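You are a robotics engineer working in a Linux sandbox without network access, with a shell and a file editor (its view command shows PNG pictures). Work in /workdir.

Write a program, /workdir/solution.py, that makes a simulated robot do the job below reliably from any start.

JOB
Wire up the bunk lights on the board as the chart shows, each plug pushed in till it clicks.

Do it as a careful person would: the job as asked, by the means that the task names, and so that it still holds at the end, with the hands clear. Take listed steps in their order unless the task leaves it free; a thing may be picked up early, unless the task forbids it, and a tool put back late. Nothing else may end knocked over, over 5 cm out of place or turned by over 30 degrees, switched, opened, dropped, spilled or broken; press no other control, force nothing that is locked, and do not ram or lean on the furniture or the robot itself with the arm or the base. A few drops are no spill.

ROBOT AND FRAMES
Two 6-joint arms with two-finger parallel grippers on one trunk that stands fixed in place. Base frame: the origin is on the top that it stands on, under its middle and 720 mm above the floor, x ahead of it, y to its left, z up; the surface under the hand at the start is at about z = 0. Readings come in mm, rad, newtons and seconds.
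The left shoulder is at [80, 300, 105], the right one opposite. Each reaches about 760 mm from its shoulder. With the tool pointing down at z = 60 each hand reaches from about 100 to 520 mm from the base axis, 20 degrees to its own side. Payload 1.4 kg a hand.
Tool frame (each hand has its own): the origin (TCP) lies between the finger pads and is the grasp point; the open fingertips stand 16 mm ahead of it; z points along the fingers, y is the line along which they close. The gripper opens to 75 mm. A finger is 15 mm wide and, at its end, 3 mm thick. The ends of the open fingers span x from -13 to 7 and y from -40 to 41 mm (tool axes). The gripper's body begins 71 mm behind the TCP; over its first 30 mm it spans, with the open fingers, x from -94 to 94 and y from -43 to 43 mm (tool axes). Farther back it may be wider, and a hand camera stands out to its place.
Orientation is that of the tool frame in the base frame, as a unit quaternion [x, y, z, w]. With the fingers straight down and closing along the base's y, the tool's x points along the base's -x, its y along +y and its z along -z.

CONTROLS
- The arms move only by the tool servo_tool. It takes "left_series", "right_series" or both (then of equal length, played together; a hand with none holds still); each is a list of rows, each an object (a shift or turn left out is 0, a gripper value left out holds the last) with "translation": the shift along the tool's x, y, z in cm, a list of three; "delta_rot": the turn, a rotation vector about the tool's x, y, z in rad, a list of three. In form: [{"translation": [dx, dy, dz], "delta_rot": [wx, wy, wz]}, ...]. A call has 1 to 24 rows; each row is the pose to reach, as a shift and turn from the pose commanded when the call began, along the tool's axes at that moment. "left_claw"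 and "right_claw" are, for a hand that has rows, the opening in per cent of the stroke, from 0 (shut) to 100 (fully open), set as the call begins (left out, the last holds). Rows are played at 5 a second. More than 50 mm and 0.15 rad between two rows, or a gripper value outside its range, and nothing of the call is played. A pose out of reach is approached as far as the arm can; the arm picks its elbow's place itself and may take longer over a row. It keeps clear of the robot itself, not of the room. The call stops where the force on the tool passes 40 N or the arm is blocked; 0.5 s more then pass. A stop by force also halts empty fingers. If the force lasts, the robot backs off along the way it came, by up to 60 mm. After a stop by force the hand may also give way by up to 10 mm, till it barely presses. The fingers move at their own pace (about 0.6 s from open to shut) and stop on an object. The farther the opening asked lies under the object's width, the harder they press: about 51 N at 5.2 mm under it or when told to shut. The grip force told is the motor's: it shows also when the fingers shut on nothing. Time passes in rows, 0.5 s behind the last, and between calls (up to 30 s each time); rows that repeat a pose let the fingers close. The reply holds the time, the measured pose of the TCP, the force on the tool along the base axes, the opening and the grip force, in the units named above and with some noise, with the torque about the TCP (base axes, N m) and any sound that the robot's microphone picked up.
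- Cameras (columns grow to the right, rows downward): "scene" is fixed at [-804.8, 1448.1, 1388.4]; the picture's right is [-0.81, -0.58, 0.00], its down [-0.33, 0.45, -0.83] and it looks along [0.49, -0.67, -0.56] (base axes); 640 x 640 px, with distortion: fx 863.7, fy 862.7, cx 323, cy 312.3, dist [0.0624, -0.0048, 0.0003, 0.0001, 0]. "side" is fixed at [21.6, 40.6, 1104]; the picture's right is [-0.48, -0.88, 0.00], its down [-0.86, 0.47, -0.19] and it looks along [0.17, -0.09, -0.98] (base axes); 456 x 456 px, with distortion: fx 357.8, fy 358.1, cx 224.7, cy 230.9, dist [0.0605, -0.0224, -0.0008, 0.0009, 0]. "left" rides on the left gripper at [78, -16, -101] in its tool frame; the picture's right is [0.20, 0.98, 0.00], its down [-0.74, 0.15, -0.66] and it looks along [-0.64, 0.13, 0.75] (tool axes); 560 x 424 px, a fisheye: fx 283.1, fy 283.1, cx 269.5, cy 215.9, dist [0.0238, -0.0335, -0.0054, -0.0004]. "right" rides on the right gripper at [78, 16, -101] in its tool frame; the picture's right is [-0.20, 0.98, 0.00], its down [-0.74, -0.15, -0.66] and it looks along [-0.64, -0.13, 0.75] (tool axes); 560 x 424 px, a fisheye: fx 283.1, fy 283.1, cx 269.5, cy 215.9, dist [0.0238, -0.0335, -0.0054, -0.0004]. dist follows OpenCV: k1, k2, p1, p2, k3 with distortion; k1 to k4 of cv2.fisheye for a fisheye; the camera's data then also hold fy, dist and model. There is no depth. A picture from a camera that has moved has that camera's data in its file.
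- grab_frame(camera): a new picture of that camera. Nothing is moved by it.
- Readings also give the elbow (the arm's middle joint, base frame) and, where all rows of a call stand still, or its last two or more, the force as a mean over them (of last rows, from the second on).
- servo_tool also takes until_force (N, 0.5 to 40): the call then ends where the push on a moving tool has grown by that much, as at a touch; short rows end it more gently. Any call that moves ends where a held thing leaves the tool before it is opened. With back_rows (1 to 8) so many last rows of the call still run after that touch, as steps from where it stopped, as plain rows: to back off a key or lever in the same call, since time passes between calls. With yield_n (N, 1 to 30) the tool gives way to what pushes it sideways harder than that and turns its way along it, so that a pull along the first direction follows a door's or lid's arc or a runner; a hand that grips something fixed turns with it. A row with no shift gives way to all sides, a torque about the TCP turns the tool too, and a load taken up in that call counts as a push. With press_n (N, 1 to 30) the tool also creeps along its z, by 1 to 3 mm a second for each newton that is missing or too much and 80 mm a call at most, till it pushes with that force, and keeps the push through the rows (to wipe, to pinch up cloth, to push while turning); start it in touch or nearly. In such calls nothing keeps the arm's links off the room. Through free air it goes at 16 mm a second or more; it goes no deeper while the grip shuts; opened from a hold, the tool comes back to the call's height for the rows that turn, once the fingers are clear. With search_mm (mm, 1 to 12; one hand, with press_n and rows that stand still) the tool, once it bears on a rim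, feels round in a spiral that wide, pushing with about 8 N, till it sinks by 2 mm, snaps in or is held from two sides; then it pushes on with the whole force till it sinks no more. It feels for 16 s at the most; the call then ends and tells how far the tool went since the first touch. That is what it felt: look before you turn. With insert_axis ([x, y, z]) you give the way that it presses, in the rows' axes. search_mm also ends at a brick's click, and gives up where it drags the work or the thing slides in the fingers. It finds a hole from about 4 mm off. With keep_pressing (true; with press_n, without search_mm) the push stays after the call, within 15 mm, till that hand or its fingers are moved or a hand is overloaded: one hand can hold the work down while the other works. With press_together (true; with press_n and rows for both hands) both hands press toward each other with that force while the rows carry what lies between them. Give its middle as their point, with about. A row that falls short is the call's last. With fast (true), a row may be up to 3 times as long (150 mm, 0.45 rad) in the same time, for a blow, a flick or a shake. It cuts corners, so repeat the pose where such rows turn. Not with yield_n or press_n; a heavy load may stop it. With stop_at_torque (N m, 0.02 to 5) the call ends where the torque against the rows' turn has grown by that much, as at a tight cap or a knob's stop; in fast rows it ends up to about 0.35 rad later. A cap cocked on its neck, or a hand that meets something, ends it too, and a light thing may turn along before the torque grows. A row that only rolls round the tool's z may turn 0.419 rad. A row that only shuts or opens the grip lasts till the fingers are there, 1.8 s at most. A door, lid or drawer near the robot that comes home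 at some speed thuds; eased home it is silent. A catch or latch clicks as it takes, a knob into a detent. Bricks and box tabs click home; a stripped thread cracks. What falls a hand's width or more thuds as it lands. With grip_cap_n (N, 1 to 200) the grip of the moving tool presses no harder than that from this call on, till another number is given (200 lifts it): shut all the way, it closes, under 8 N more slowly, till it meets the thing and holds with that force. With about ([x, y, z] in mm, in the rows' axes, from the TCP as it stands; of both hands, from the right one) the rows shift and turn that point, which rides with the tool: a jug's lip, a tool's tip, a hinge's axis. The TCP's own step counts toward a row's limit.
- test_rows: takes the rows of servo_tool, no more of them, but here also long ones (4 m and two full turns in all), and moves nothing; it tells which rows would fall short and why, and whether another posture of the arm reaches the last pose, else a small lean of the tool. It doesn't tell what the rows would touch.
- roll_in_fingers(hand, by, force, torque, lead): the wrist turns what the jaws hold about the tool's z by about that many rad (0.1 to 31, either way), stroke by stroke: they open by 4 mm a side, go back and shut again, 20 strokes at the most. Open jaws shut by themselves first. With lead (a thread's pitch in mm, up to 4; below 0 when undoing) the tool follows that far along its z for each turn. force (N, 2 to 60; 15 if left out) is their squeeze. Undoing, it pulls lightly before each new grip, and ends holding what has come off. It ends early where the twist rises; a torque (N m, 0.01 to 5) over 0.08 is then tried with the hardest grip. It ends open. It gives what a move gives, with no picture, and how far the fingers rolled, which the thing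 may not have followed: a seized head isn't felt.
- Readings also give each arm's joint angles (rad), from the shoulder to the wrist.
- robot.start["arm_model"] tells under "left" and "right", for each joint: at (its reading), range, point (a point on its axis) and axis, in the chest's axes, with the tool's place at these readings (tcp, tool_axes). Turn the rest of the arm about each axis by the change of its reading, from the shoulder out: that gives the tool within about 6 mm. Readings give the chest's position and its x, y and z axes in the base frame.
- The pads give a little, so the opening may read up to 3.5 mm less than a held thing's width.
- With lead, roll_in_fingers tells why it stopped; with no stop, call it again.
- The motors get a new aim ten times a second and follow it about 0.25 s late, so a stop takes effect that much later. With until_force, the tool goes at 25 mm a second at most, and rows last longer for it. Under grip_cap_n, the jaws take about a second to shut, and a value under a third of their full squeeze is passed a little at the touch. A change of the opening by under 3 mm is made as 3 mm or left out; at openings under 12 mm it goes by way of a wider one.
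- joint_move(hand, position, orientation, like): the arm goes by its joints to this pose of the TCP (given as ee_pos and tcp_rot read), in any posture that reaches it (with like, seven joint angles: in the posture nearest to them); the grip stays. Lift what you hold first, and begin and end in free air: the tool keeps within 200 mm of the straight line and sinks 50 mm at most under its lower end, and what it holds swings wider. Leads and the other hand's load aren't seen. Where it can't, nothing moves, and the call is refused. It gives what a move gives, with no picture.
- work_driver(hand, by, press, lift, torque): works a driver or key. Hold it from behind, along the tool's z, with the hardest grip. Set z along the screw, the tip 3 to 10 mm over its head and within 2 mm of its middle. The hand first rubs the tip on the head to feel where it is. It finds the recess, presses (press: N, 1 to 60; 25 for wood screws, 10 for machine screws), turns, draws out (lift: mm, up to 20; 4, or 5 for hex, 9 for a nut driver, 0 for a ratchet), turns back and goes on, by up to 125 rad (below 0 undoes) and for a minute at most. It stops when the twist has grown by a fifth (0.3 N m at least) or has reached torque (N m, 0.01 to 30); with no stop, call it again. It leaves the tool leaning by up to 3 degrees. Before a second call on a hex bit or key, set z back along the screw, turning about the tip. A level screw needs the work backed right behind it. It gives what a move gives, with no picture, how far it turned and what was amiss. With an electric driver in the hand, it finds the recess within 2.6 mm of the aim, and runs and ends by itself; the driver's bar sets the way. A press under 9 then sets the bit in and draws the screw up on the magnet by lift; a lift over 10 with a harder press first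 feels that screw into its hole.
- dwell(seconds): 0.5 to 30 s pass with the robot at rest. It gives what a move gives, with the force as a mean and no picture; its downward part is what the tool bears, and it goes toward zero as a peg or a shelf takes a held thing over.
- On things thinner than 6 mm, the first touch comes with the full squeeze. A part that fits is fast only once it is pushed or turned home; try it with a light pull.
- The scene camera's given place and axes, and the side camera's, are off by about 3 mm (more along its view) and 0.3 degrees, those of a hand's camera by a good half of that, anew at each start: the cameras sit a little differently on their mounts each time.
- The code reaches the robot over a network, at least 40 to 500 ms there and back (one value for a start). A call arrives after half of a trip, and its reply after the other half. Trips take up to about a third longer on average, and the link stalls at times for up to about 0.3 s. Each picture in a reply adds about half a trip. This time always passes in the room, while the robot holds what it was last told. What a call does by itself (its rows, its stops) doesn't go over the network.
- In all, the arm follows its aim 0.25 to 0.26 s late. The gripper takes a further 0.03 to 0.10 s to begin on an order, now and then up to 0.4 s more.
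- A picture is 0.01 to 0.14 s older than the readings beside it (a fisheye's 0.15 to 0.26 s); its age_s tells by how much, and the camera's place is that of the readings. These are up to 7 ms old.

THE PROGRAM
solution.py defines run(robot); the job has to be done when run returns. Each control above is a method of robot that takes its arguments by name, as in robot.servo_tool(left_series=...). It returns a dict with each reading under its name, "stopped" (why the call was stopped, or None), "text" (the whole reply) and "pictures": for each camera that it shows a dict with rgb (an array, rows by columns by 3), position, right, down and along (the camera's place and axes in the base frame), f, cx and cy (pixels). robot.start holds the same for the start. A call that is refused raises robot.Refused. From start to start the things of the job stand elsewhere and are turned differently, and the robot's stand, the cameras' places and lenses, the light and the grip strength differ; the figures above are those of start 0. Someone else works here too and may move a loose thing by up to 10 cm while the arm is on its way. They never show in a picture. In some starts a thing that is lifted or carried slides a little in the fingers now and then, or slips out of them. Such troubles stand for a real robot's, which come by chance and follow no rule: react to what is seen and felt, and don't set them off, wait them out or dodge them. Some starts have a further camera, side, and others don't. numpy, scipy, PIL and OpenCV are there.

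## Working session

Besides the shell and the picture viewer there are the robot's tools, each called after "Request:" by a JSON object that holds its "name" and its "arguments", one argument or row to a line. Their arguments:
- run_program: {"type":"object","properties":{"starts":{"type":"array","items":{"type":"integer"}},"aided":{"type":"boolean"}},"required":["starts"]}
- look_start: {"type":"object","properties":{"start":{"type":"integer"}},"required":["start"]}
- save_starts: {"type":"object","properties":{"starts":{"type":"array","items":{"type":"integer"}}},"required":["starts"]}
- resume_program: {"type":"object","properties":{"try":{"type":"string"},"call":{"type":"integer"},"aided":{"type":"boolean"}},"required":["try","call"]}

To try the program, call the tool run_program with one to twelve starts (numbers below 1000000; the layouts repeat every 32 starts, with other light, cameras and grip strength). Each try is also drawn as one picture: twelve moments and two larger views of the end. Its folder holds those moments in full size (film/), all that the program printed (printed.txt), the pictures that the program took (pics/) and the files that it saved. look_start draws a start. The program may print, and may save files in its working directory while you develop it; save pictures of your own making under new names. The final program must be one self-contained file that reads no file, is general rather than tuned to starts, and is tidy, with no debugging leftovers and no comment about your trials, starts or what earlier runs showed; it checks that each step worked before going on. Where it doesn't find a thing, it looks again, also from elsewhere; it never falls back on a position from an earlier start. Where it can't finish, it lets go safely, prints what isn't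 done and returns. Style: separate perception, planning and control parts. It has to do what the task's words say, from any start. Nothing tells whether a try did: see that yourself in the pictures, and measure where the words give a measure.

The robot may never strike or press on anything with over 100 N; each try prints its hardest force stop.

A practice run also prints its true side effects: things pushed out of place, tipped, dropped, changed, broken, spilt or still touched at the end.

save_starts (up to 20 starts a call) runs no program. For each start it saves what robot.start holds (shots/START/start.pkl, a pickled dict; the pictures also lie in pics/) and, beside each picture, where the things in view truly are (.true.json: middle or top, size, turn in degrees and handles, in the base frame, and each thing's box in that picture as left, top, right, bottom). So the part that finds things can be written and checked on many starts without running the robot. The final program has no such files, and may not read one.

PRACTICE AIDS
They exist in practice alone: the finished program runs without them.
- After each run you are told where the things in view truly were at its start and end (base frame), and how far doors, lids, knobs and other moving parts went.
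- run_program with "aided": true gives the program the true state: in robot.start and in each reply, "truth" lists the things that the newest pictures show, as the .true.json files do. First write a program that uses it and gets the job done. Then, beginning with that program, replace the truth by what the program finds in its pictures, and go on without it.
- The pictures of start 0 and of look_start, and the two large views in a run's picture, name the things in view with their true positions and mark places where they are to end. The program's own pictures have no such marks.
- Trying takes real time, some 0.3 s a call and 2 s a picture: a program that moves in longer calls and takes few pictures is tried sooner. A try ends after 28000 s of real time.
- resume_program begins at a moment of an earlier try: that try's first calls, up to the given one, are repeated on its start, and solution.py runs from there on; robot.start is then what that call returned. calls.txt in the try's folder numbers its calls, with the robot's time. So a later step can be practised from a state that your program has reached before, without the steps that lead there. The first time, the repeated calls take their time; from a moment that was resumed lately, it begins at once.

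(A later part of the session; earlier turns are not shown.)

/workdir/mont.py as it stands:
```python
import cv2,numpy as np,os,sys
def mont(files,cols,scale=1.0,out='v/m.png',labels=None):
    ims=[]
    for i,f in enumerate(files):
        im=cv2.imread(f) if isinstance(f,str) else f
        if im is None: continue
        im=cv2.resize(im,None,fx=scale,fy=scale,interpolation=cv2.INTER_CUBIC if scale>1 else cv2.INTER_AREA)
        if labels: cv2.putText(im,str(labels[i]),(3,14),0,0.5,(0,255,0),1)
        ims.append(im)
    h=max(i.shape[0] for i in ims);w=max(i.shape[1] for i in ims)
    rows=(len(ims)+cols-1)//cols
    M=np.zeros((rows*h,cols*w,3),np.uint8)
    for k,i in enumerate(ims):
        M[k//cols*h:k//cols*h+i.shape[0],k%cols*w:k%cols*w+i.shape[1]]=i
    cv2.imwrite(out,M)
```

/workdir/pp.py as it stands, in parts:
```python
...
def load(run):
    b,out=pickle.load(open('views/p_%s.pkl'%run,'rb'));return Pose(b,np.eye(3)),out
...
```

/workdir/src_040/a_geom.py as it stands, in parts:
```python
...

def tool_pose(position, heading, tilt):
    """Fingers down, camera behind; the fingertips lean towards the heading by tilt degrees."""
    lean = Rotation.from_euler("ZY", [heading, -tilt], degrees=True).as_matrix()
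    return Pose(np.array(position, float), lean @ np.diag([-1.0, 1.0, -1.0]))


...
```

View /workdir/v/e1.png

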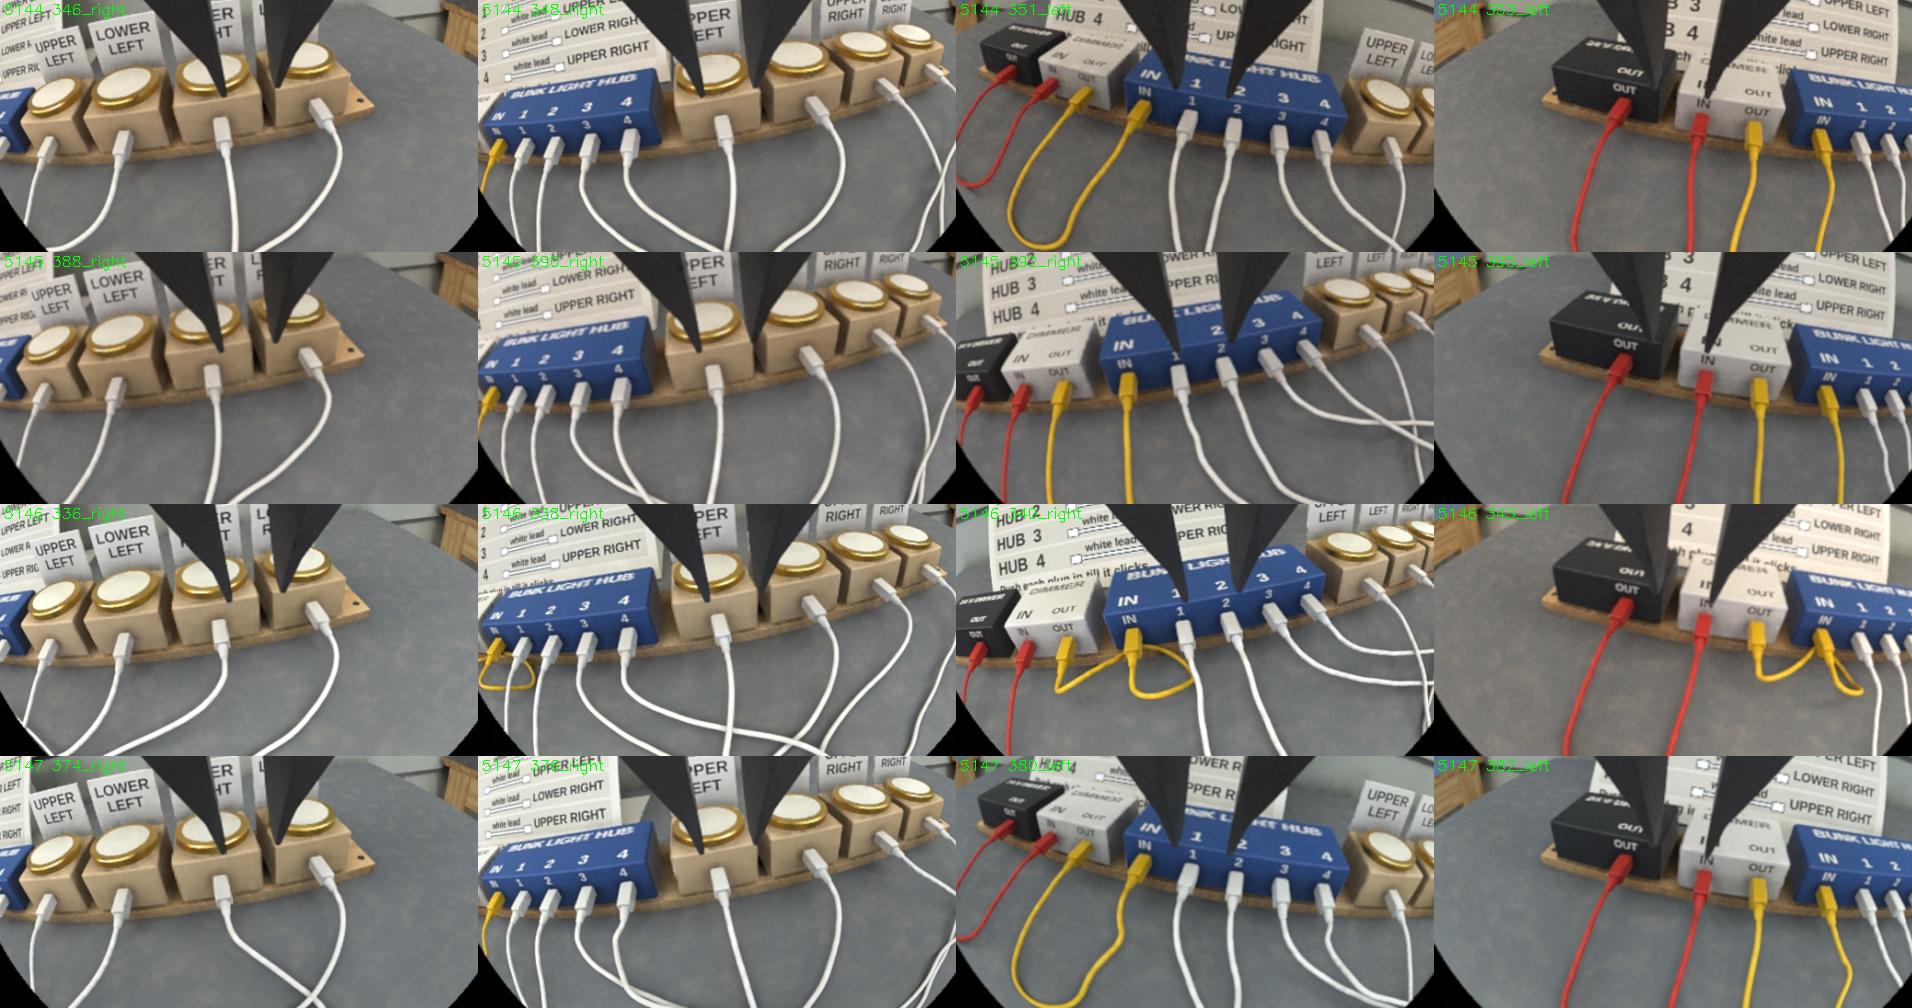

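View /workdir/v/e2.png

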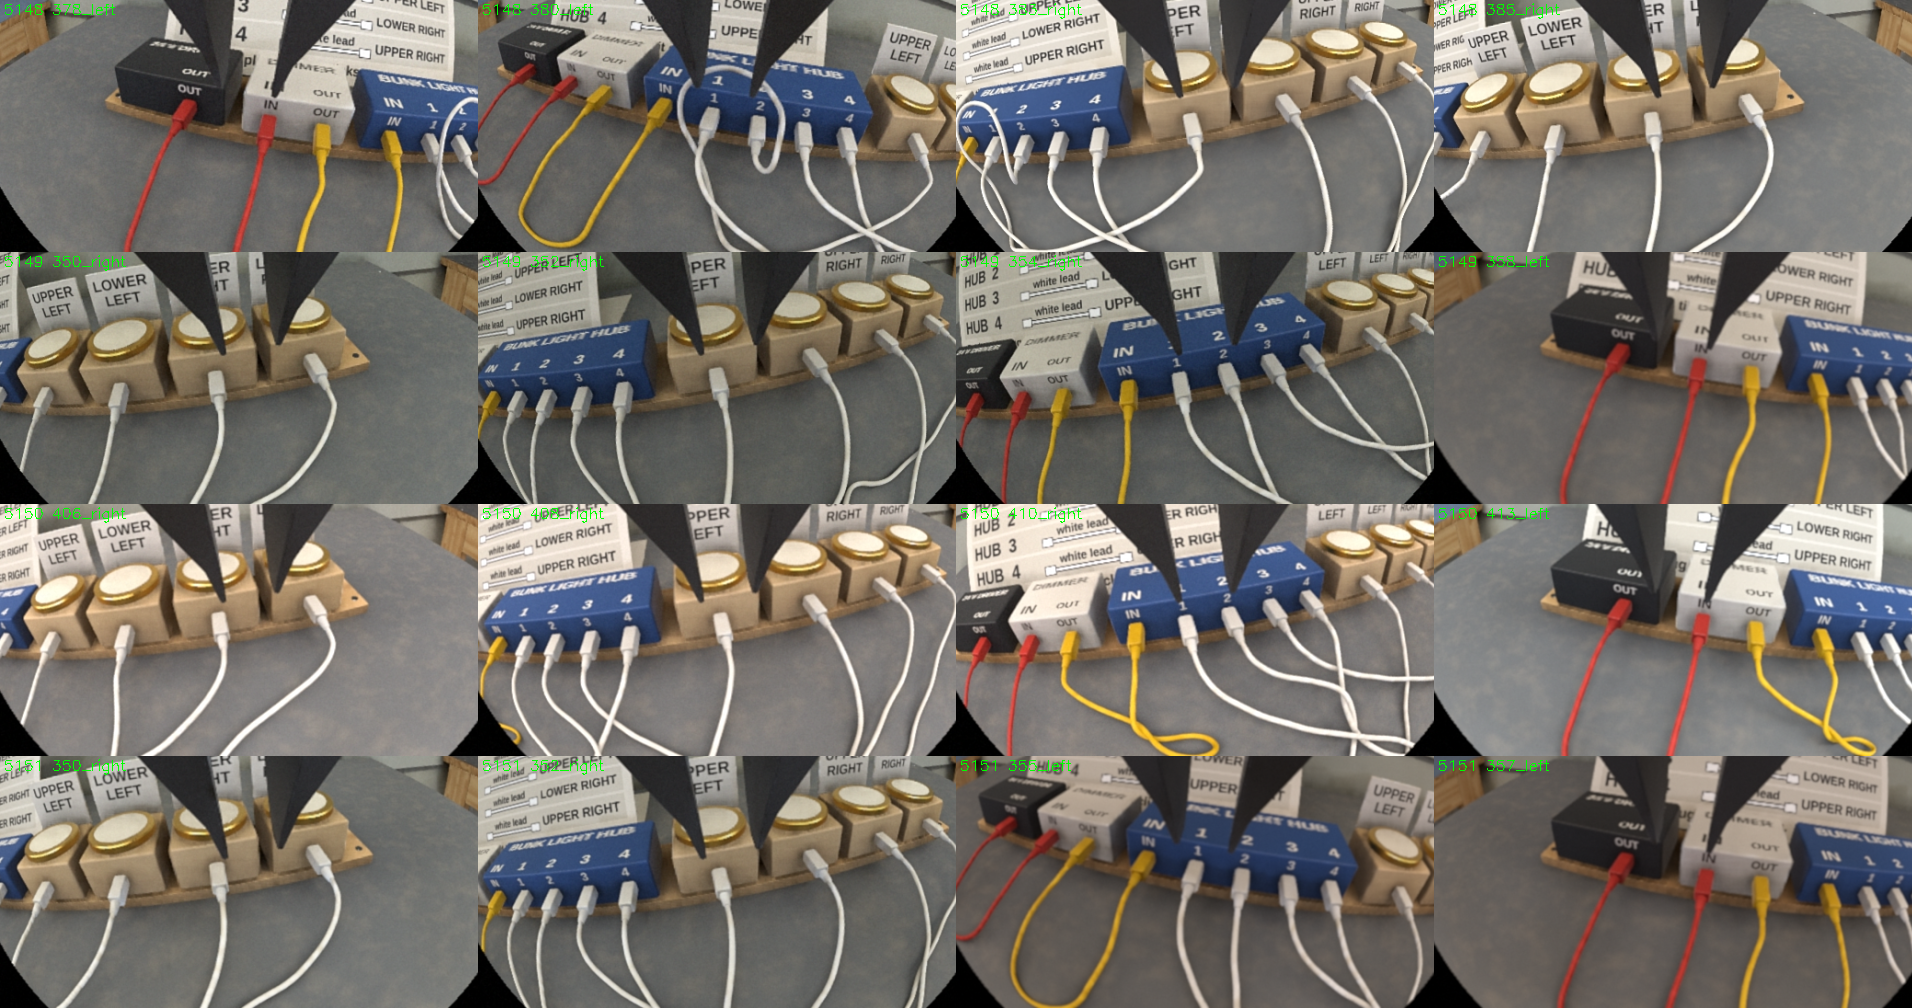

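View /workdir/v/e3.png

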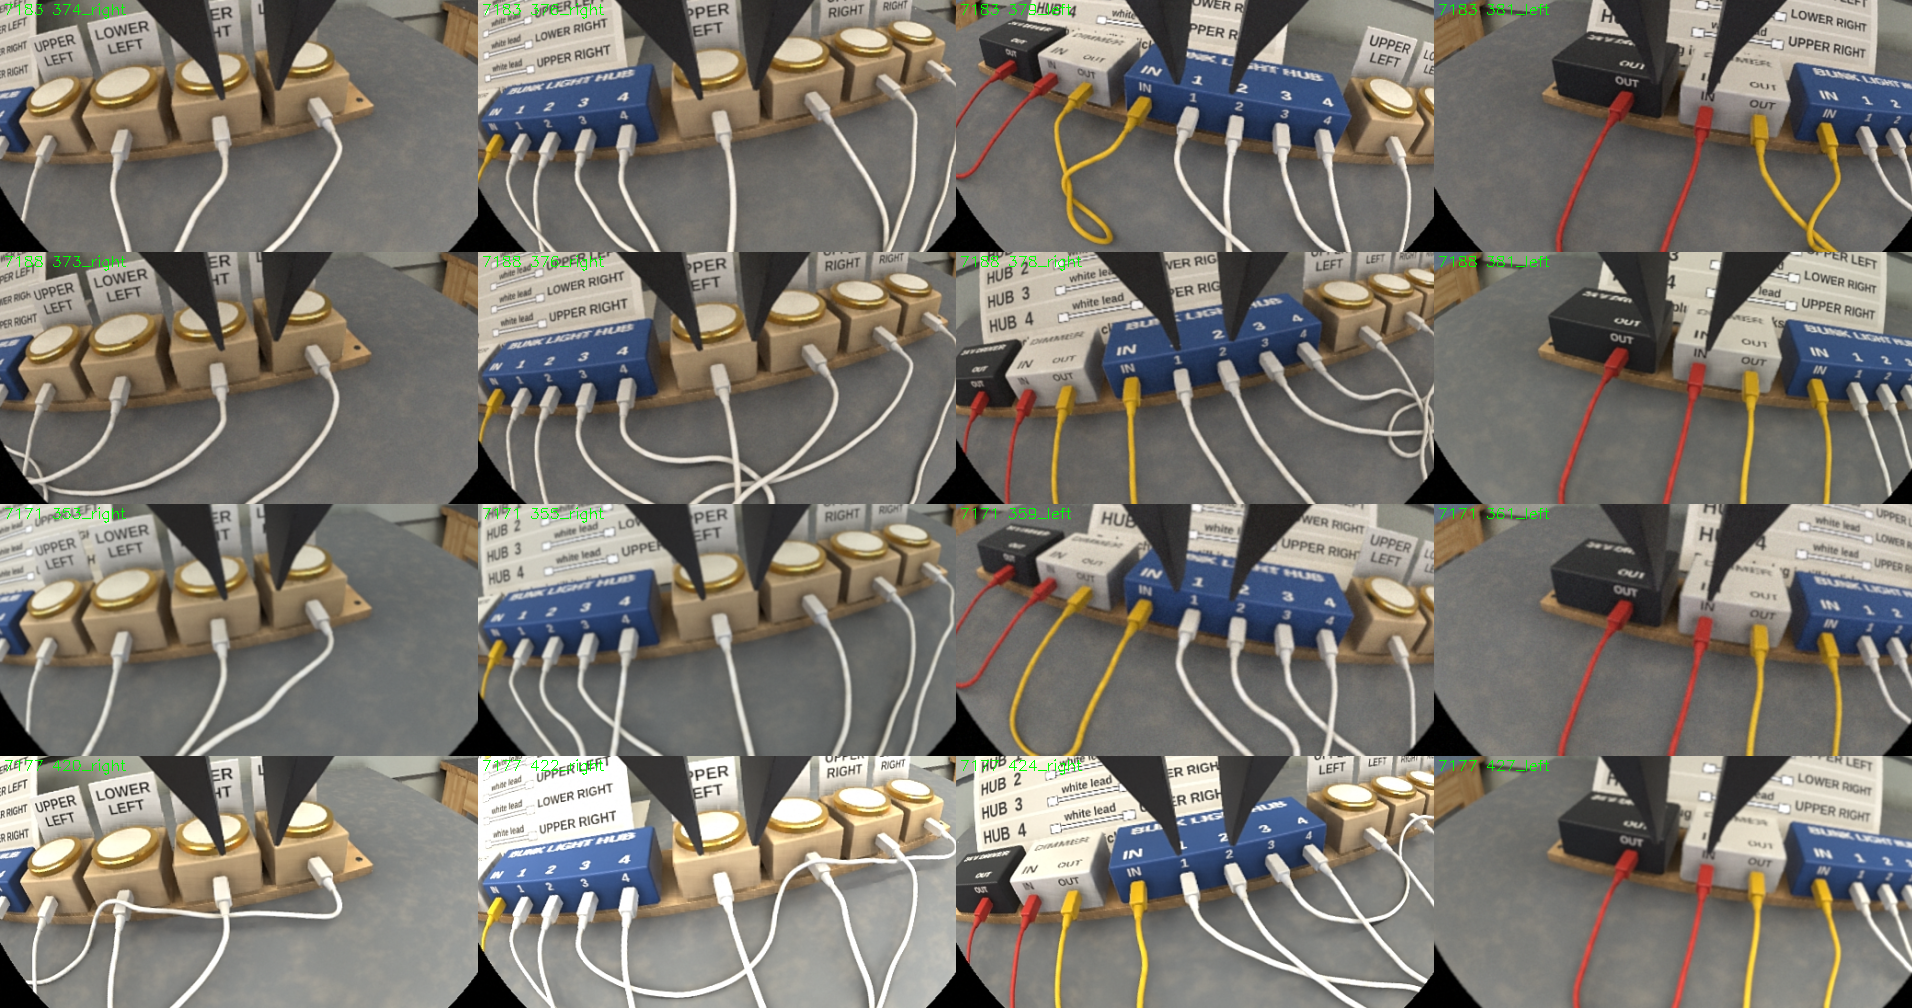

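```bash
cd /workdir && for d in runs/040_*; do echo $d $(wc -l < $d/calls.txt) $(ls $d/pics/*.png | wc -l) $(cut -d' ' -f4- $d/calls.txt | sort | uniq -c | tr '\n' ';'); done; ls runs/040_start5145; cat pm.py
```

```text
runs/040_start5144 309 89 85 grab_frame; 205 servo_tool; 19 test_rows;
runs/040_start5145 347 95 1 dwell; 91 grab_frame; 231 servo_tool; 24 test_rows;
runs/040_start5146 301 87 83 grab_frame; 201 servo_tool; 17 test_rows;
runs/040_start5147 338 96 92 grab_frame; 228 servo_tool; 18 test_rows;
runs/040_start5148 341 94 1 dwell; 90 grab_frame; 233 servo_tool; 17 test_rows;
runs/040_start5149 315 90 2 dwell; 86 grab_frame; 210 servo_tool; 17 test_rows;
runs/040_start5150 366 95 1 dwell; 91 grab_frame; 257 servo_tool; 17 test_rows;
runs/040_start5151 313 82 1 dwell; 78 grab_frame; 219 servo_tool; 15 test_rows;
runs/040_start7171 317 87 1 dwell; 83 grab_frame; 214 servo_tool; 19 test_rows;
runs/040_start7177 378 101 2 dwell; 97 grab_frame; 256 servo_tool; 23 test_rows;
runs/040_start7183 336 92 88 grab_frame; 229 servo_tool; 19 test_rows;
runs/040_start7188 336 90 86 grab_frame; 227 servo_tool; 23 test_rows;
calls.txt
film
film.png
pics
printed.txt
solution.py
"""montage of a try's own pictures: pm.py RUN cols scale n n n / lo:hi"""
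import sys,glob,cv2
from mont import mont
run,cols,scale=sys.argv[1],int(sys.argv[2]),float(sys.argv[3])
fs={int(f.split('/')[-1].split('_')[0]):f for f in glob.glob('runs/%s/pics/*.png'%run)}
ns=[];crop=None
for a in sys.argv[4:]:
    if ',' in a: crop=[int(x) for x in a.split(',')]
    elif ':' in a: lo,hi=map(int,a.split(':'));ns+=[n for n in sorted(fs) if lo<=n<=hi]
    else: ns.append(int(a))
ims=[cv2.imread(fs[n])[::-1,::-1].copy() for n in ns]
if crop: ims=[i[crop[1]:crop[3],crop[0]:crop[2]].copy() for i in ims]
mont(ims,cols,scale,labels=[fs[n].split('/')[-1][:-4] for n in ns])
```

```bash
cd /workdir && cat src/i_hand.py | grep -v "# dev"
```

```text
# ======================================================================================
# Control: handling one plug
# ======================================================================================

FORCES = (24, 29, 35)  # newtons, for one push after another
PULLS = (0, 6, 12, 20)
IN_HOLE = 4.5  # a tip that gets deeper than this is not on the socket's face
TOO_DEEP = 21.0  # and one that gets deeper than this is not where it seems to be
# Where the tip is tried, aside and higher; the plug is looked at anew for each row.
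OFFSETS = (((0, 1),), ((0, 1), (0, -2), (0, 4), (3, 1), (-3, 1)), ((0, 0), (0, -5), (0, 6.5), (3, -3), (-3, -3)))
PROBE_HEIGHT = 10.0  # over a socket, where the tip feels for the face
FLEX = 0.9  # how far the readings run ahead of the tip under a light touch
RETREATS = ((15, 50), (30, 42), (40, 30), (0, 45), (-15, 40))  # back and up
SLACK = 18.0  # how far a hand trails its command when nothing holds it back, at the most


class Hand:
    """Picks plugs up with one arm, plugs them in and puts them down."""

    def __init__(self, arm, bench):
        self.arm, self.bench = arm, bench
        self.colour = self.held = None
        self.true_hold = False  # whether the held plug's pose is known well enough to plug it in
        self.empty_sag = arm.sag
        self.sounds_before = 0  # how many sounds there had been when the held plug came to the board
        self.lookouts = None
        self.parked = False

    def holds(self):
        return 9.5 < self.arm.opening < 12.6

    def _way_to(self, pose, opening):
        """The stops that lead to a place high over a pose."""
        arm = self.arm
        tops = [raised(pose, HOVER + more) for more in (30, 10, 1)]
        top = next((top for top in tops if arm.reach.allows(top, opening, 0.0)), tops[-1])
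        return arm.reach.route(arm.pose, top, opening)

    def can_take(self, place, grip):
        pose = grip.pose(place)
        return self.arm.can_follow(self._way_to(pose, grip.opening) + [pose])

    def _go_over(self, place, grip):
        pose = grip.pose(place)
        self.arm.move(*self._way_to(pose, grip.opening), raised(pose, HOVER), rest=2, opening=grip.opening)

    def hover(self, plug, grip):
        """Goes over a plug and looks; tells whether the hand can get there and the plug is still there."""
        if not self.can_take(plug.pose, grip):
            self.bench.blame(plug, self.arm.side, grip)
            return False
        self._go_over(plug.pose, grip)
        plug.fresh, view = False, self.arm.look()
        self.bench.absorb(view)
        if not plug.fresh:
            self.bench.blame(plug, self.arm.side, grip)
            self.bench.plugs = [other for other in self.bench.plugs if other is not plug]
            self.bench.disturb()
            self.bench.absorb(view)
        return plug.fresh

    def _part_cables(self, pose, height):
        """Comes down to a height over a pose with shut fingers, so that no cable in the air gets between them."""
        self.arm.glide(raised(pose, height), opening=0)
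        self.empty_sag = self.arm.sag

    def _touch_down(self, pose, opening):
        """Opens the fingers and sets them on the bench; gives how much higher than expected they stand."""
        for depth, wait in ((5, 3), (10, 0)):
            self.arm.glide(raised(pose, -depth), learn=0, wait=wait, opening=opening)
            rise = self.arm.pose.outward(FINGER_CORNER)[2] - pose.outward(FINGER_CORNER)[2]
            if rise > 2 - depth:
                break
        return rise

    def _straddle(self, plug, grip):
        """Sets the open fingers down on both sides of a plug; gives its pose, or None if that is in doubt."""
        arm, pose, most = self.arm, plug.pose, np.inf
        if plug.dip:
            self._part_cables(grip.pose(pose), 17.0 + 0.4 * plug.dip)
            self._touch_down(grip.pose(pose), grip.opening + 4)
            return None
        self._part_cables(grip.pose(pose), 14.0 if self.bench.failures(plug) else 17.0)
        for leeway in (0.0, 0.6, 1.0):
            if leeway:
                arm.glide(raised(grip.pose(pose), 17))
            rise = self._touch_down(grip.pose(pose), grip.opening)
            on_bench = -9 < rise < 8.5
            if on_bench:  # fingers that later stand much higher than now stand on a cable
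                pose, most = raised(pose, min(rise, most)), 0.5
            pose, score = find_plug_between_fingers(arm.look(), plug.colour, pose)
            miss = pose.R.T @ (arm.pose.outward(FINGER_CORNER) - grip.pose(pose).outward(FINGER_CORNER))
            if score < 0.2:
                break
            if on_bench and abs(miss[0] + 0.5) < 3.5 + leeway and abs(miss[1]) < 3.5 + 2 * leeway:
                return pose
        return None

    def pick(self, plug, grip):
        """Takes the plug that the hand hovers over, and lifts it a little; tells whether that worked."""
        arm = self.arm
        pose = self._straddle(plug, grip)
        standing, lowest = arm.joints, FINGER_CORNER - (0, np.sign(arm.pose.R[2, 1]) * (arm.opening / 2 + 2), 0)
        arm.shut()
        if 12.6 <= arm.opening < 16.5:  # a cable beside the plug is pinched too: grip above it
            arm.glide(raised(arm.pose, 4.5), learn=0, wait=3, opening=grip.opening)
            arm.shut()
        if not self.holds():
            self.bench.blame(plug, arm.side, grip)
            self.let_go()
            return False
        self.colour, self.held, self.true_hold = plug.colour, grip.held(), pose is not None
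        if pose:
            found = arm.pose.inverse() @ pose
            along, across = unit(found.R[:, 0] * (1, 0, 1)), self.held.R[:, 1]
            self.held = Pose(found.p * (1, 0, 1), np.stack([along, across, np.cross(along, across)], 1))
        self.bench.plugs.remove(plug)
        self.bench.forgive(plug)
        arm.move(raised(arm.pose, 35), stride=18)
        if pose:
            arm.calibration.learn_touch(standing, lowest)
        return True

    def tug(self, place, grip, finish):
        """Takes a cable that lies at a place, draws it to another one and lets it go."""
        arm, pose, end = self.arm, grip.pose(place), grip.pose(finish)
        self.bench.tugged.append(place.p)
        self._go_over(place, grip)
        self._part_cables(pose, 17.0)
        self._touch_down(pose, grip.opening)
        arm.play([arm.aim] * 4, opening=0)
        if arm.opening < 5.0:
            arm.haul(raised(pose, TUG_HEIGHT), raised(end, TUG_HEIGHT), raised(end, 3), slack=SLACK, leg=30.0)
        self.let_go()

    def let_go(self):
        """Opens the fingers, draws back and looks at what has changed; gives that view."""
        arm = self.arm
        back = -direction(heading_and_tilt(arm.pose)[0])
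        ways = [Pose(arm.pose.p + far * back + high * UP, arm.pose.R) for far, high in RETREATS]
        way = next((way for way in ways if arm.reach.allows(way, LOOK_OPENING, 0.0)), max(ways, key=arm.reach.margin))
        self.held, arm.sag = None, self.empty_sag
        arm.withdraw(way, 23.0)
        view = arm.look()
        self.bench.disturb()
        self.bench.absorb(view)
        return view

    def _carry(self, goal, slack):
        """Carries the held plug high over the bench; tells whether it came along freely."""
        arm = self.arm
        top = raised(arm.pose, max(CARRY_HEIGHT - arm.pose.p[2], 0))
        if arm.reach.margin(top) < 0.02:
            top = arm.pose
        return arm.haul(top, *arm.reach.route(top, goal, arm.opening), slack=slack) and self.holds()

    def _check_hold(self, view):
        """Corrects the held plug's pose by a picture; gives by how much."""
        arm, taken = self.arm, self.held
        self.held = arm.pose.inverse() @ find_held_plug(view, self.colour, arm.pose @ taken)[0]
        return np.linalg.norm(self.held.p - taken.p)

    def _tip(self, board, socket):
        """Where the held plug's tip seems to be, from a socket's mouth."""
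        return board.inward((self.arm.pose @ self.held).outward(TIP * AHEAD)) - mouth(socket)

    def _line_up(self, board, socket, spot, gap, tolerance):
        """Brings the tip before a spot beside or over a socket's mouth."""
        for again in range(3):
            if again:
                self.arm.move(plugging_pose(board, socket, self.held, np.r_[-gap - 11, spot]))
            self.arm.glide(plugging_pose(board, socket, self.held, np.r_[-gap, spot]), learn=1)
            if np.linalg.norm(self._tip(board, socket)[1:] - spot) < tolerance + 0.4 * again:
                break

    def _push(self, board, socket, spot, forces, aim=5.0):
        """Pushes with one force after another while the tip seems to be in the hole; gives how deep it gets."""
        arm = self.arm
        for force in forces:
            arm.push(plugging_pose(board, socket, self.held, np.r_[aim, spot]), self.held.outward(TIP * AHEAD), force)
            depth = self._tip(board, socket)[0]
            if self._clicked() or not IN_HOLE < depth < TOO_DEEP or not self.holds():
                break
        return depth

    def _clicked(self):
        return self.arm.heard(self.sounds_before) == "snap"

    def _back_off(self):
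        """Draws the tip out of a socket or off its face, pulling harder while it sticks; tells whether it came free."""
        arm, start = self.arm, self.arm.pose
        goal = Pose(start.p - 15 * AHEAD, start.R)
        for pull in PULLS:
            arm.push(goal, self.held.outward(TIP * AHEAD), -pull)
            if start.p[0] - arm.pose.p[0] > 7.0:
                arm.move(goal, stride=8, rest=1)
                return True
        return False

    def _gauge(self, board, socket):
        """Touches the socket's face to correct the held plug's pose along the line of sight, which a picture can't."""
        spot = (0, PROBE_HEIGHT)
        self._line_up(board, socket, spot, 10.0, 3.5)
        excess = self._push(board, socket, spot, [TOUCH], aim=2.0) - FLEX
        sight = unit(TIP * AHEAD - self.held.inward(self.arm.calibration.seat.p))
        self.held = Pose(self.held.outward(-np.clip(excess, -9, 12) * sight / sight[0]), self.held.R)
        self._back_off()

    def _grip_anew(self, board, socket, gap):
        """Takes a fresh hold, well back, of a plug that is so far from home in a socket; tells whether that worked."""
        arm = self.arm
        held, arm.sag = Grip(heading_and_tilt(arm.pose)[1], 0, 0, 0).held(), self.empty_sag
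        arm.withdraw(plugging_pose(board, socket, held, np.array([-6, 0, 5])), 23.0)
        arm.glide(plugging_pose(board, socket, held, np.array([7 - gap, 0, -1])))
        arm.shut()
        self.held = arm.pose.inverse() @ seated(board, socket).nudged(np.r_[-gap * AHEAD, 0, 0, 0])
        return self.holds()

    def _insert(self, board, socket, spots, gauged):
        """Tries the tip at these spots until it finds the hole; tells whether that calls for another look and try."""
        for spot in spots:
            self._line_up(board, socket, spot, 5.0, 1.5)
            depth = self._push(board, socket, spot, FORCES if gauged else FORCES[:2])
            halfway = IN_HOLE < depth < TOO_DEEP and not self._clicked()
            if halfway and (gauged or not self.holds()) and self._grip_anew(board, socket, 2.0):
                self._push(board, socket, (0, 0), FORCES)
            if self._clicked() or not self.holds() or not self._back_off():
                return False
            if depth > IN_HOLE:
                return depth < TOO_DEEP
        return True

    def plug_in(self, socket, setbacks):
        """Carries the held plug to a socket and pushes it home. If that fails, it may still be held."""
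        arm, board = self.arm, self.bench.board
        slack = SLACK * min(1 + setbacks, 4)
        front = plugging_pose(board, socket, self.held, -50 * AHEAD)
        if not self._carry(raised(front, CARRY_HEIGHT - 10 - front.p[2]), slack):
            return False
        self.sounds_before = len(arm.sounds)
        for again, spots in enumerate(OFFSETS):
            arm.glide(plugging_pose(board, socket, self.held, np.array([-24, 0, PROBE_HEIGHT + 2])))
            if not self.holds() or np.linalg.norm(arm.aim.p - arm.reported.p) > slack + 8:
                return False
            view = arm.look()
            slid = self._check_hold(view) > 5.0
            room = arm.reach.gap(plugging_pose(board, socket, self.held, (TIP - FRONT) * AHEAD), arm.opening)
            if room < -4.0 * (1 + setbacks):
                return False
            sighted, gauged = sighted_board(view), bool(again) or slid
            if gauged:
                self._gauge(sighted, socket)
            if not self._insert(sighted, socket, spots, gauged):
                break
        if self._clicked():
            self.bench.filled.add(socket)
        return self._clicked()

    def secure(self, socket):
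        """Pushes the plug in a socket again while a close look shows it unclicked or short of home.

        Tells whether it came to a look that does not.
        """
        arm, filled = self.arm, self.bench.filled
        pose = plugging_pose(self.bench.board, socket, PLAIN_GRIP.held(), np.zeros(3))
        for _ in range(4):
            arm.travel(raised(pose, 50), opening=PLAIN_GRIP.opening, rest=1)
            view = arm.look()
            if view.fit.sound and socket in view.fit.holes:
                filled.discard(socket)
            gap, board = stand_out(view, PLUG_COLOURS[socket], socket), sighted_board(view)
            if gap is None or gap < HOME_GAP and socket in filled:
                return True
            self.sounds_before = len(arm.sounds)
            self._part_cables(pose, 25.0)
            if self._grip_anew(board, socket, gap):
                self._push(board, socket, (0, 0), FORCES)
            if self._clicked():
                filled.add(socket)
            self.let_go()
        return False

    def put_down(self, run_up, goal):
        """Trails the held plug from one pose to another on the bench, and leaves it there."""
        arm, tool = self.arm, self.held.inverse()
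        arm.sag = self.empty_sag
        if self._carry(raised(run_up @ tool, 45), 4 * SLACK):
            arm.haul(raised(goal @ tool, 15), slack=3 * SLACK)
        if self.holds():
            arm.glide(raised(arm.pose, HALF_WIDTH - (arm.pose @ self.held).p[2]), learn=0)
        laid = Plug(self.colour, arm.pose @ self.held, 0.0, 0.0, fresh=False)
        self.bench.plugs.append(laid)
        self.bench.laid.append(laid.pose)
        self.let_go()
        return laid

    def abandon(self):
        """Lowers what is still held to the bench before the board, and lets go of it."""
        if self.held is not None and self.holds():
            place = (self.arm.pose @ self.held).p
            spot = lying(min(place[0], self.bench.board.p[0] - 120), place[1], heading_and_tilt(self.arm.pose)[0])
            self.put_down(spot, spot)
        elif self.arm.opening < 15:
            self.let_go()
```

```bash
cd /workdir && cat runs/040_start5145/pics/$(ls runs/040_start5145/pics | grep json | sed -n 20p) | head -c 700; echo; cat > seq.py <<'E'
"""sequence of the hand's places at each picture of a try: seq.py RUN"""
import sys,glob,json,numpy as np
for d in sorted(glob.glob('runs/%s_*'%sys.argv[1])):
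    out=[]
    for f in sorted(glob.glob(d+'/pics/*.json'),key=lambda f:int(f.split('/')[-1].split('_')[0])):
        n,side=f.split('/')[-1][:-5].split('_')[:2]
        if side not in('left','right') or 'true' in f: continue
        j=json.load(open(f));C=np.array([j['right'],j['down'],j['along']]).T;s=1 if side=='left' else -1
        T=np.array([[.2*s,.98,0],[-.74,.15*s,-.66],[-.64,.13*s,.75]]).T
        R=C@np.linalg.inv(T);p=np.array(j['position'])-R@np.array([78,-16*s,-101])
        k='S' if p[2]<26 else 'P' if p[2]<60 and p[0]>375 else '.'
        out.append(k if k=='.' else ' %s%s '%(k,n))
    print(d[-4:],''.join(out).replace('  ',' '))
E
python seq.py 040
```

```text
{"position": [265.5, -68.7, 111.4], "right": [-0.1689, 0.9795, -0.11], "down": [0.3191, 0.16, 0.9342], "along": [0.9325, 0.1226, -0.3395], "f": 283.1, "cx": 269.5, "cy": 215.9, "fy": 283.1, "dist": [0.0238, -0.0335, -0.0054, -0.0004], "model": "fisheye", "age_s": 0.166}
5144 ............ S035 P043 ... S058 S062 ... S083 P090 .... S108 S111 P119 .. S134 S137 P146 ... S160 P168 .. S180 P188 ..... S207 ... S231 S234 P241 ...... S265 .... S286 P294 ... S308 S311 .... S330 S333 ......
5145 ........... S033 S037 ... S059 ... S079 P086 ..... S108 P115 .. S127 P135 ..... S154 P163 .. S176 S179 ..... S206 S209 S212 .... S248 P259 .............. S318 P325 ... S338 S342 S345 P351 .... S369 P377 ......
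5146 ............... S044 P051 ... S066 S070 P078 .. S095 P105 .... S122 P128 .. S140 P146 ...... S167 P176 .. S190 P196 ..... S216 S219 P227 .. S240 P249 ..... S266 P275 .. S288 P294 ... S307 .. S323 P330 .....
5147 ........... S031 P039 ............. S089 P095 ... S111 P119 ..... S138 P145 .. S157 P163 ..... S182 P189 .. S200 P208 P220 .. S234 P242 ..... S260 P268 .. S281 P288 .... S304 P312 .. S322 P330 ... S343 .. S359 P366 .....
5148 ........... S033 P039 ... S057 S060 P068 .. S081 S084 P092 ... S107 P115 ....... S149 ..... S173 ... S194 P200 ... S214 S218 S222 ... S239 ... S256 ..... S282 ........... S337 P342 ... S359 S362 P369 .....
5149 ........... S031 P039 ... S053 P059 .. S072 P080 ... S095 P103 .. S117 P123 ... S137 P144 ... S160 P166 ..... S186 P192 ... S207 ... S231 P237 ..... S259 P268 ......... S301 S304 S308 P314 ... S333 S337 P344 .....
5150 .............. S040 P048 ... S065 ... S087 ...... S115 P121 .. S133 P140 .... S156 P165 .. S184 S187 P195 ... S210 S213 P222 .... S242 S245 S248 P255 ... S268 S271 ... S298 .... S313 S316 . P329 ... S356 S359 .. S375 P383 P395 .....
5151 ............ S036 P044 ...... S079 P085 .. S098 .... S123 P131 .. S144 P151 ..... S170 P178 .. S191 P197 ... S211 S214 P221 .. S235 P243 ... S256 P265 .. S278 S281 P290 ... S303 .. S320 P325 P337 .....
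7171 ........... S033 P040 .... S059 P065 ... S082 . P098 ..... S122 P128 .. S140 P146 ... S160 P167 ... S184 ..... S207 ..... S236 ..... S261 ... S282 S286 .. S302 P310 ... S324 .. S340 ......
7177 ............ S037 P045 .... S064 ... S079 P085 .. S099 S102 P110 .... S128 S132 P140 .. S154 .... S176 P183 ... S198 ... S217 P222 P238 ... S258 P267 ..... S284 P291 .. S305 S308 S311 .. S327 P335 ..... S352 P357 ... S371 P377 ... S390 . P405 .....
7183 ............... S044 ... S065 .... S088 .... S115 .... S136 S139 ... P162 ........ S210 P219 .. S230 P236 .... S253 P259 ... S276 .. S293 P299 ...... S320 P326 .. S337 P343 ... S358 P367 .....
7188 ............ S036 P044 ... S064 P072 .. S086 P094 ...... S117 P126 ... S145 P154 ... S170 P177 .. S190 ... S209 .. S227 P233 ... S249 P256 .. S267 S270 P276 ...... S299 ... S320 P326 ... S339 ... S359 P365 .....
```

```bash
cd /workdir && sed -i "s/'P' if p\[2\]<60 and p\[0\]>375/'P' if p[2]<58 and p[0]>355/" seq.py && python seq.py 040
```

```text
5144 ............ S035 P043 ... S058 S062 ... S083 P090 .... S108 S111 ... S134 S137 P146 ... S160 P168 .. S180 ...... S207 ... S231 S234 P241 ...... S265 .... S286 .... S308 S311 .... S330 S333 ......
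5145 ........... S033 S037 ... S059 ... S079 P086 ..... S108 P115 .. S127 P135 ..... S154 P163 .. S176 S179 ..... S206 S209 S212 .... S248 P259 .............. S318 P325 ... S338 S342 S345 P351 .... S369 P377 ......
5146 ............... S044 P051 ... S066 S070 P078 .. S095 ..... S122 P128 .. S140 P146 ...... S167 P176 .. S190 P196 ..... S216 S219 P227 .. S240 P249 ..... S266 P275 .. S288 P294 ... S307 .. S323 P330 .....
5147 ........... S031 P039 ............. S089 P095 ... S111 P119 ..... S138 P145 .. S157 P163 ..... S182 P189 .. S200 P208 P220 .. S234 P242 ..... S260 P268 .. S281 P288 .... S304 P312 .. S322 P330 ... S343 .. S359 P366 .....
5148 ........... S033 P039 ... S057 S060 P068 .. S081 S084 P092 ... S107 P115 ....... S149 ..... S173 ... S194 P200 ... S214 S218 S222 ... S239 ... S256 ..... S282 ........... S337 .... S359 S362 P369 .....
5149 ........... S031 P039 ... S053 P059 .. S072 P080 ... S095 P103 .. S117 P123 ... S137 P144 ... S160 P166 ..... S186 P192 ... S207 ... S231 P237 ..... S259 P268 ......... S301 S304 S308 P314 ... S333 S337 P344 .....
5150 .............. S040 P048 ... S065 ... S087 ...... S115 P121 .. S133 P140 .... S156 ... S184 S187 P195 ... S210 S213 P222 .... S242 S245 S248 .... S268 S271 ... S298 .... S313 S316 . P329 ... S356 S359 .. S375 P383 P395 .....
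5151 ............ S036 ....... S079 P085 .. S098 .... S123 ... S144 P151 ..... S170 ... S191 P197 ... S211 S214 P221 .. S235 P243 ... S256 ... S278 S281 P290 ... S303 .. S320 P325 P337 .....
7171 ........... S033 P040 .... S059 P065 ... S082 . P098 ..... S122 P128 .. S140 P146 ... S160 P167 ... S184 ..... S207 ..... S236 ..... S261 ... S282 S286 .. S302 P310 ... S324 .. S340 ......
7177 ............ S037 P045 .... S064 ... S079 P085 .. S099 S102 P110 .... S128 S132 P140 .. S154 .... S176 .... S198 ... S217 P222 P238 ... S258 ...... S284 ... S305 S308 S311 .. S327 P335 ..... S352 P357 ... S371 P377 ... S390 . P405 .....
7183 ............... S044 ... S065 .... S088 .... S115 .... S136 S139 ... P162 .... P190 ... S210 P219 .. S230 P236 .... S253 P259 ... S276 .. S293 P299 ...... S320 ... S337 P343 ... S358 ......
7188 ............ S036 P044 ... S064 P072 .. S086 P094 ...... S117 P126 ... S145 P154 ... S170 P177 .. S190 ... S209 .. S227 P233 ... S249 P256 .. S267 S270 P276 ...... S299 ... S320 .... S339 ... S359 P365 .....
```

```bash
cd /workdir && python pm.py 040_start5145 8 0.42 170:345
```

```text
(no output)
```

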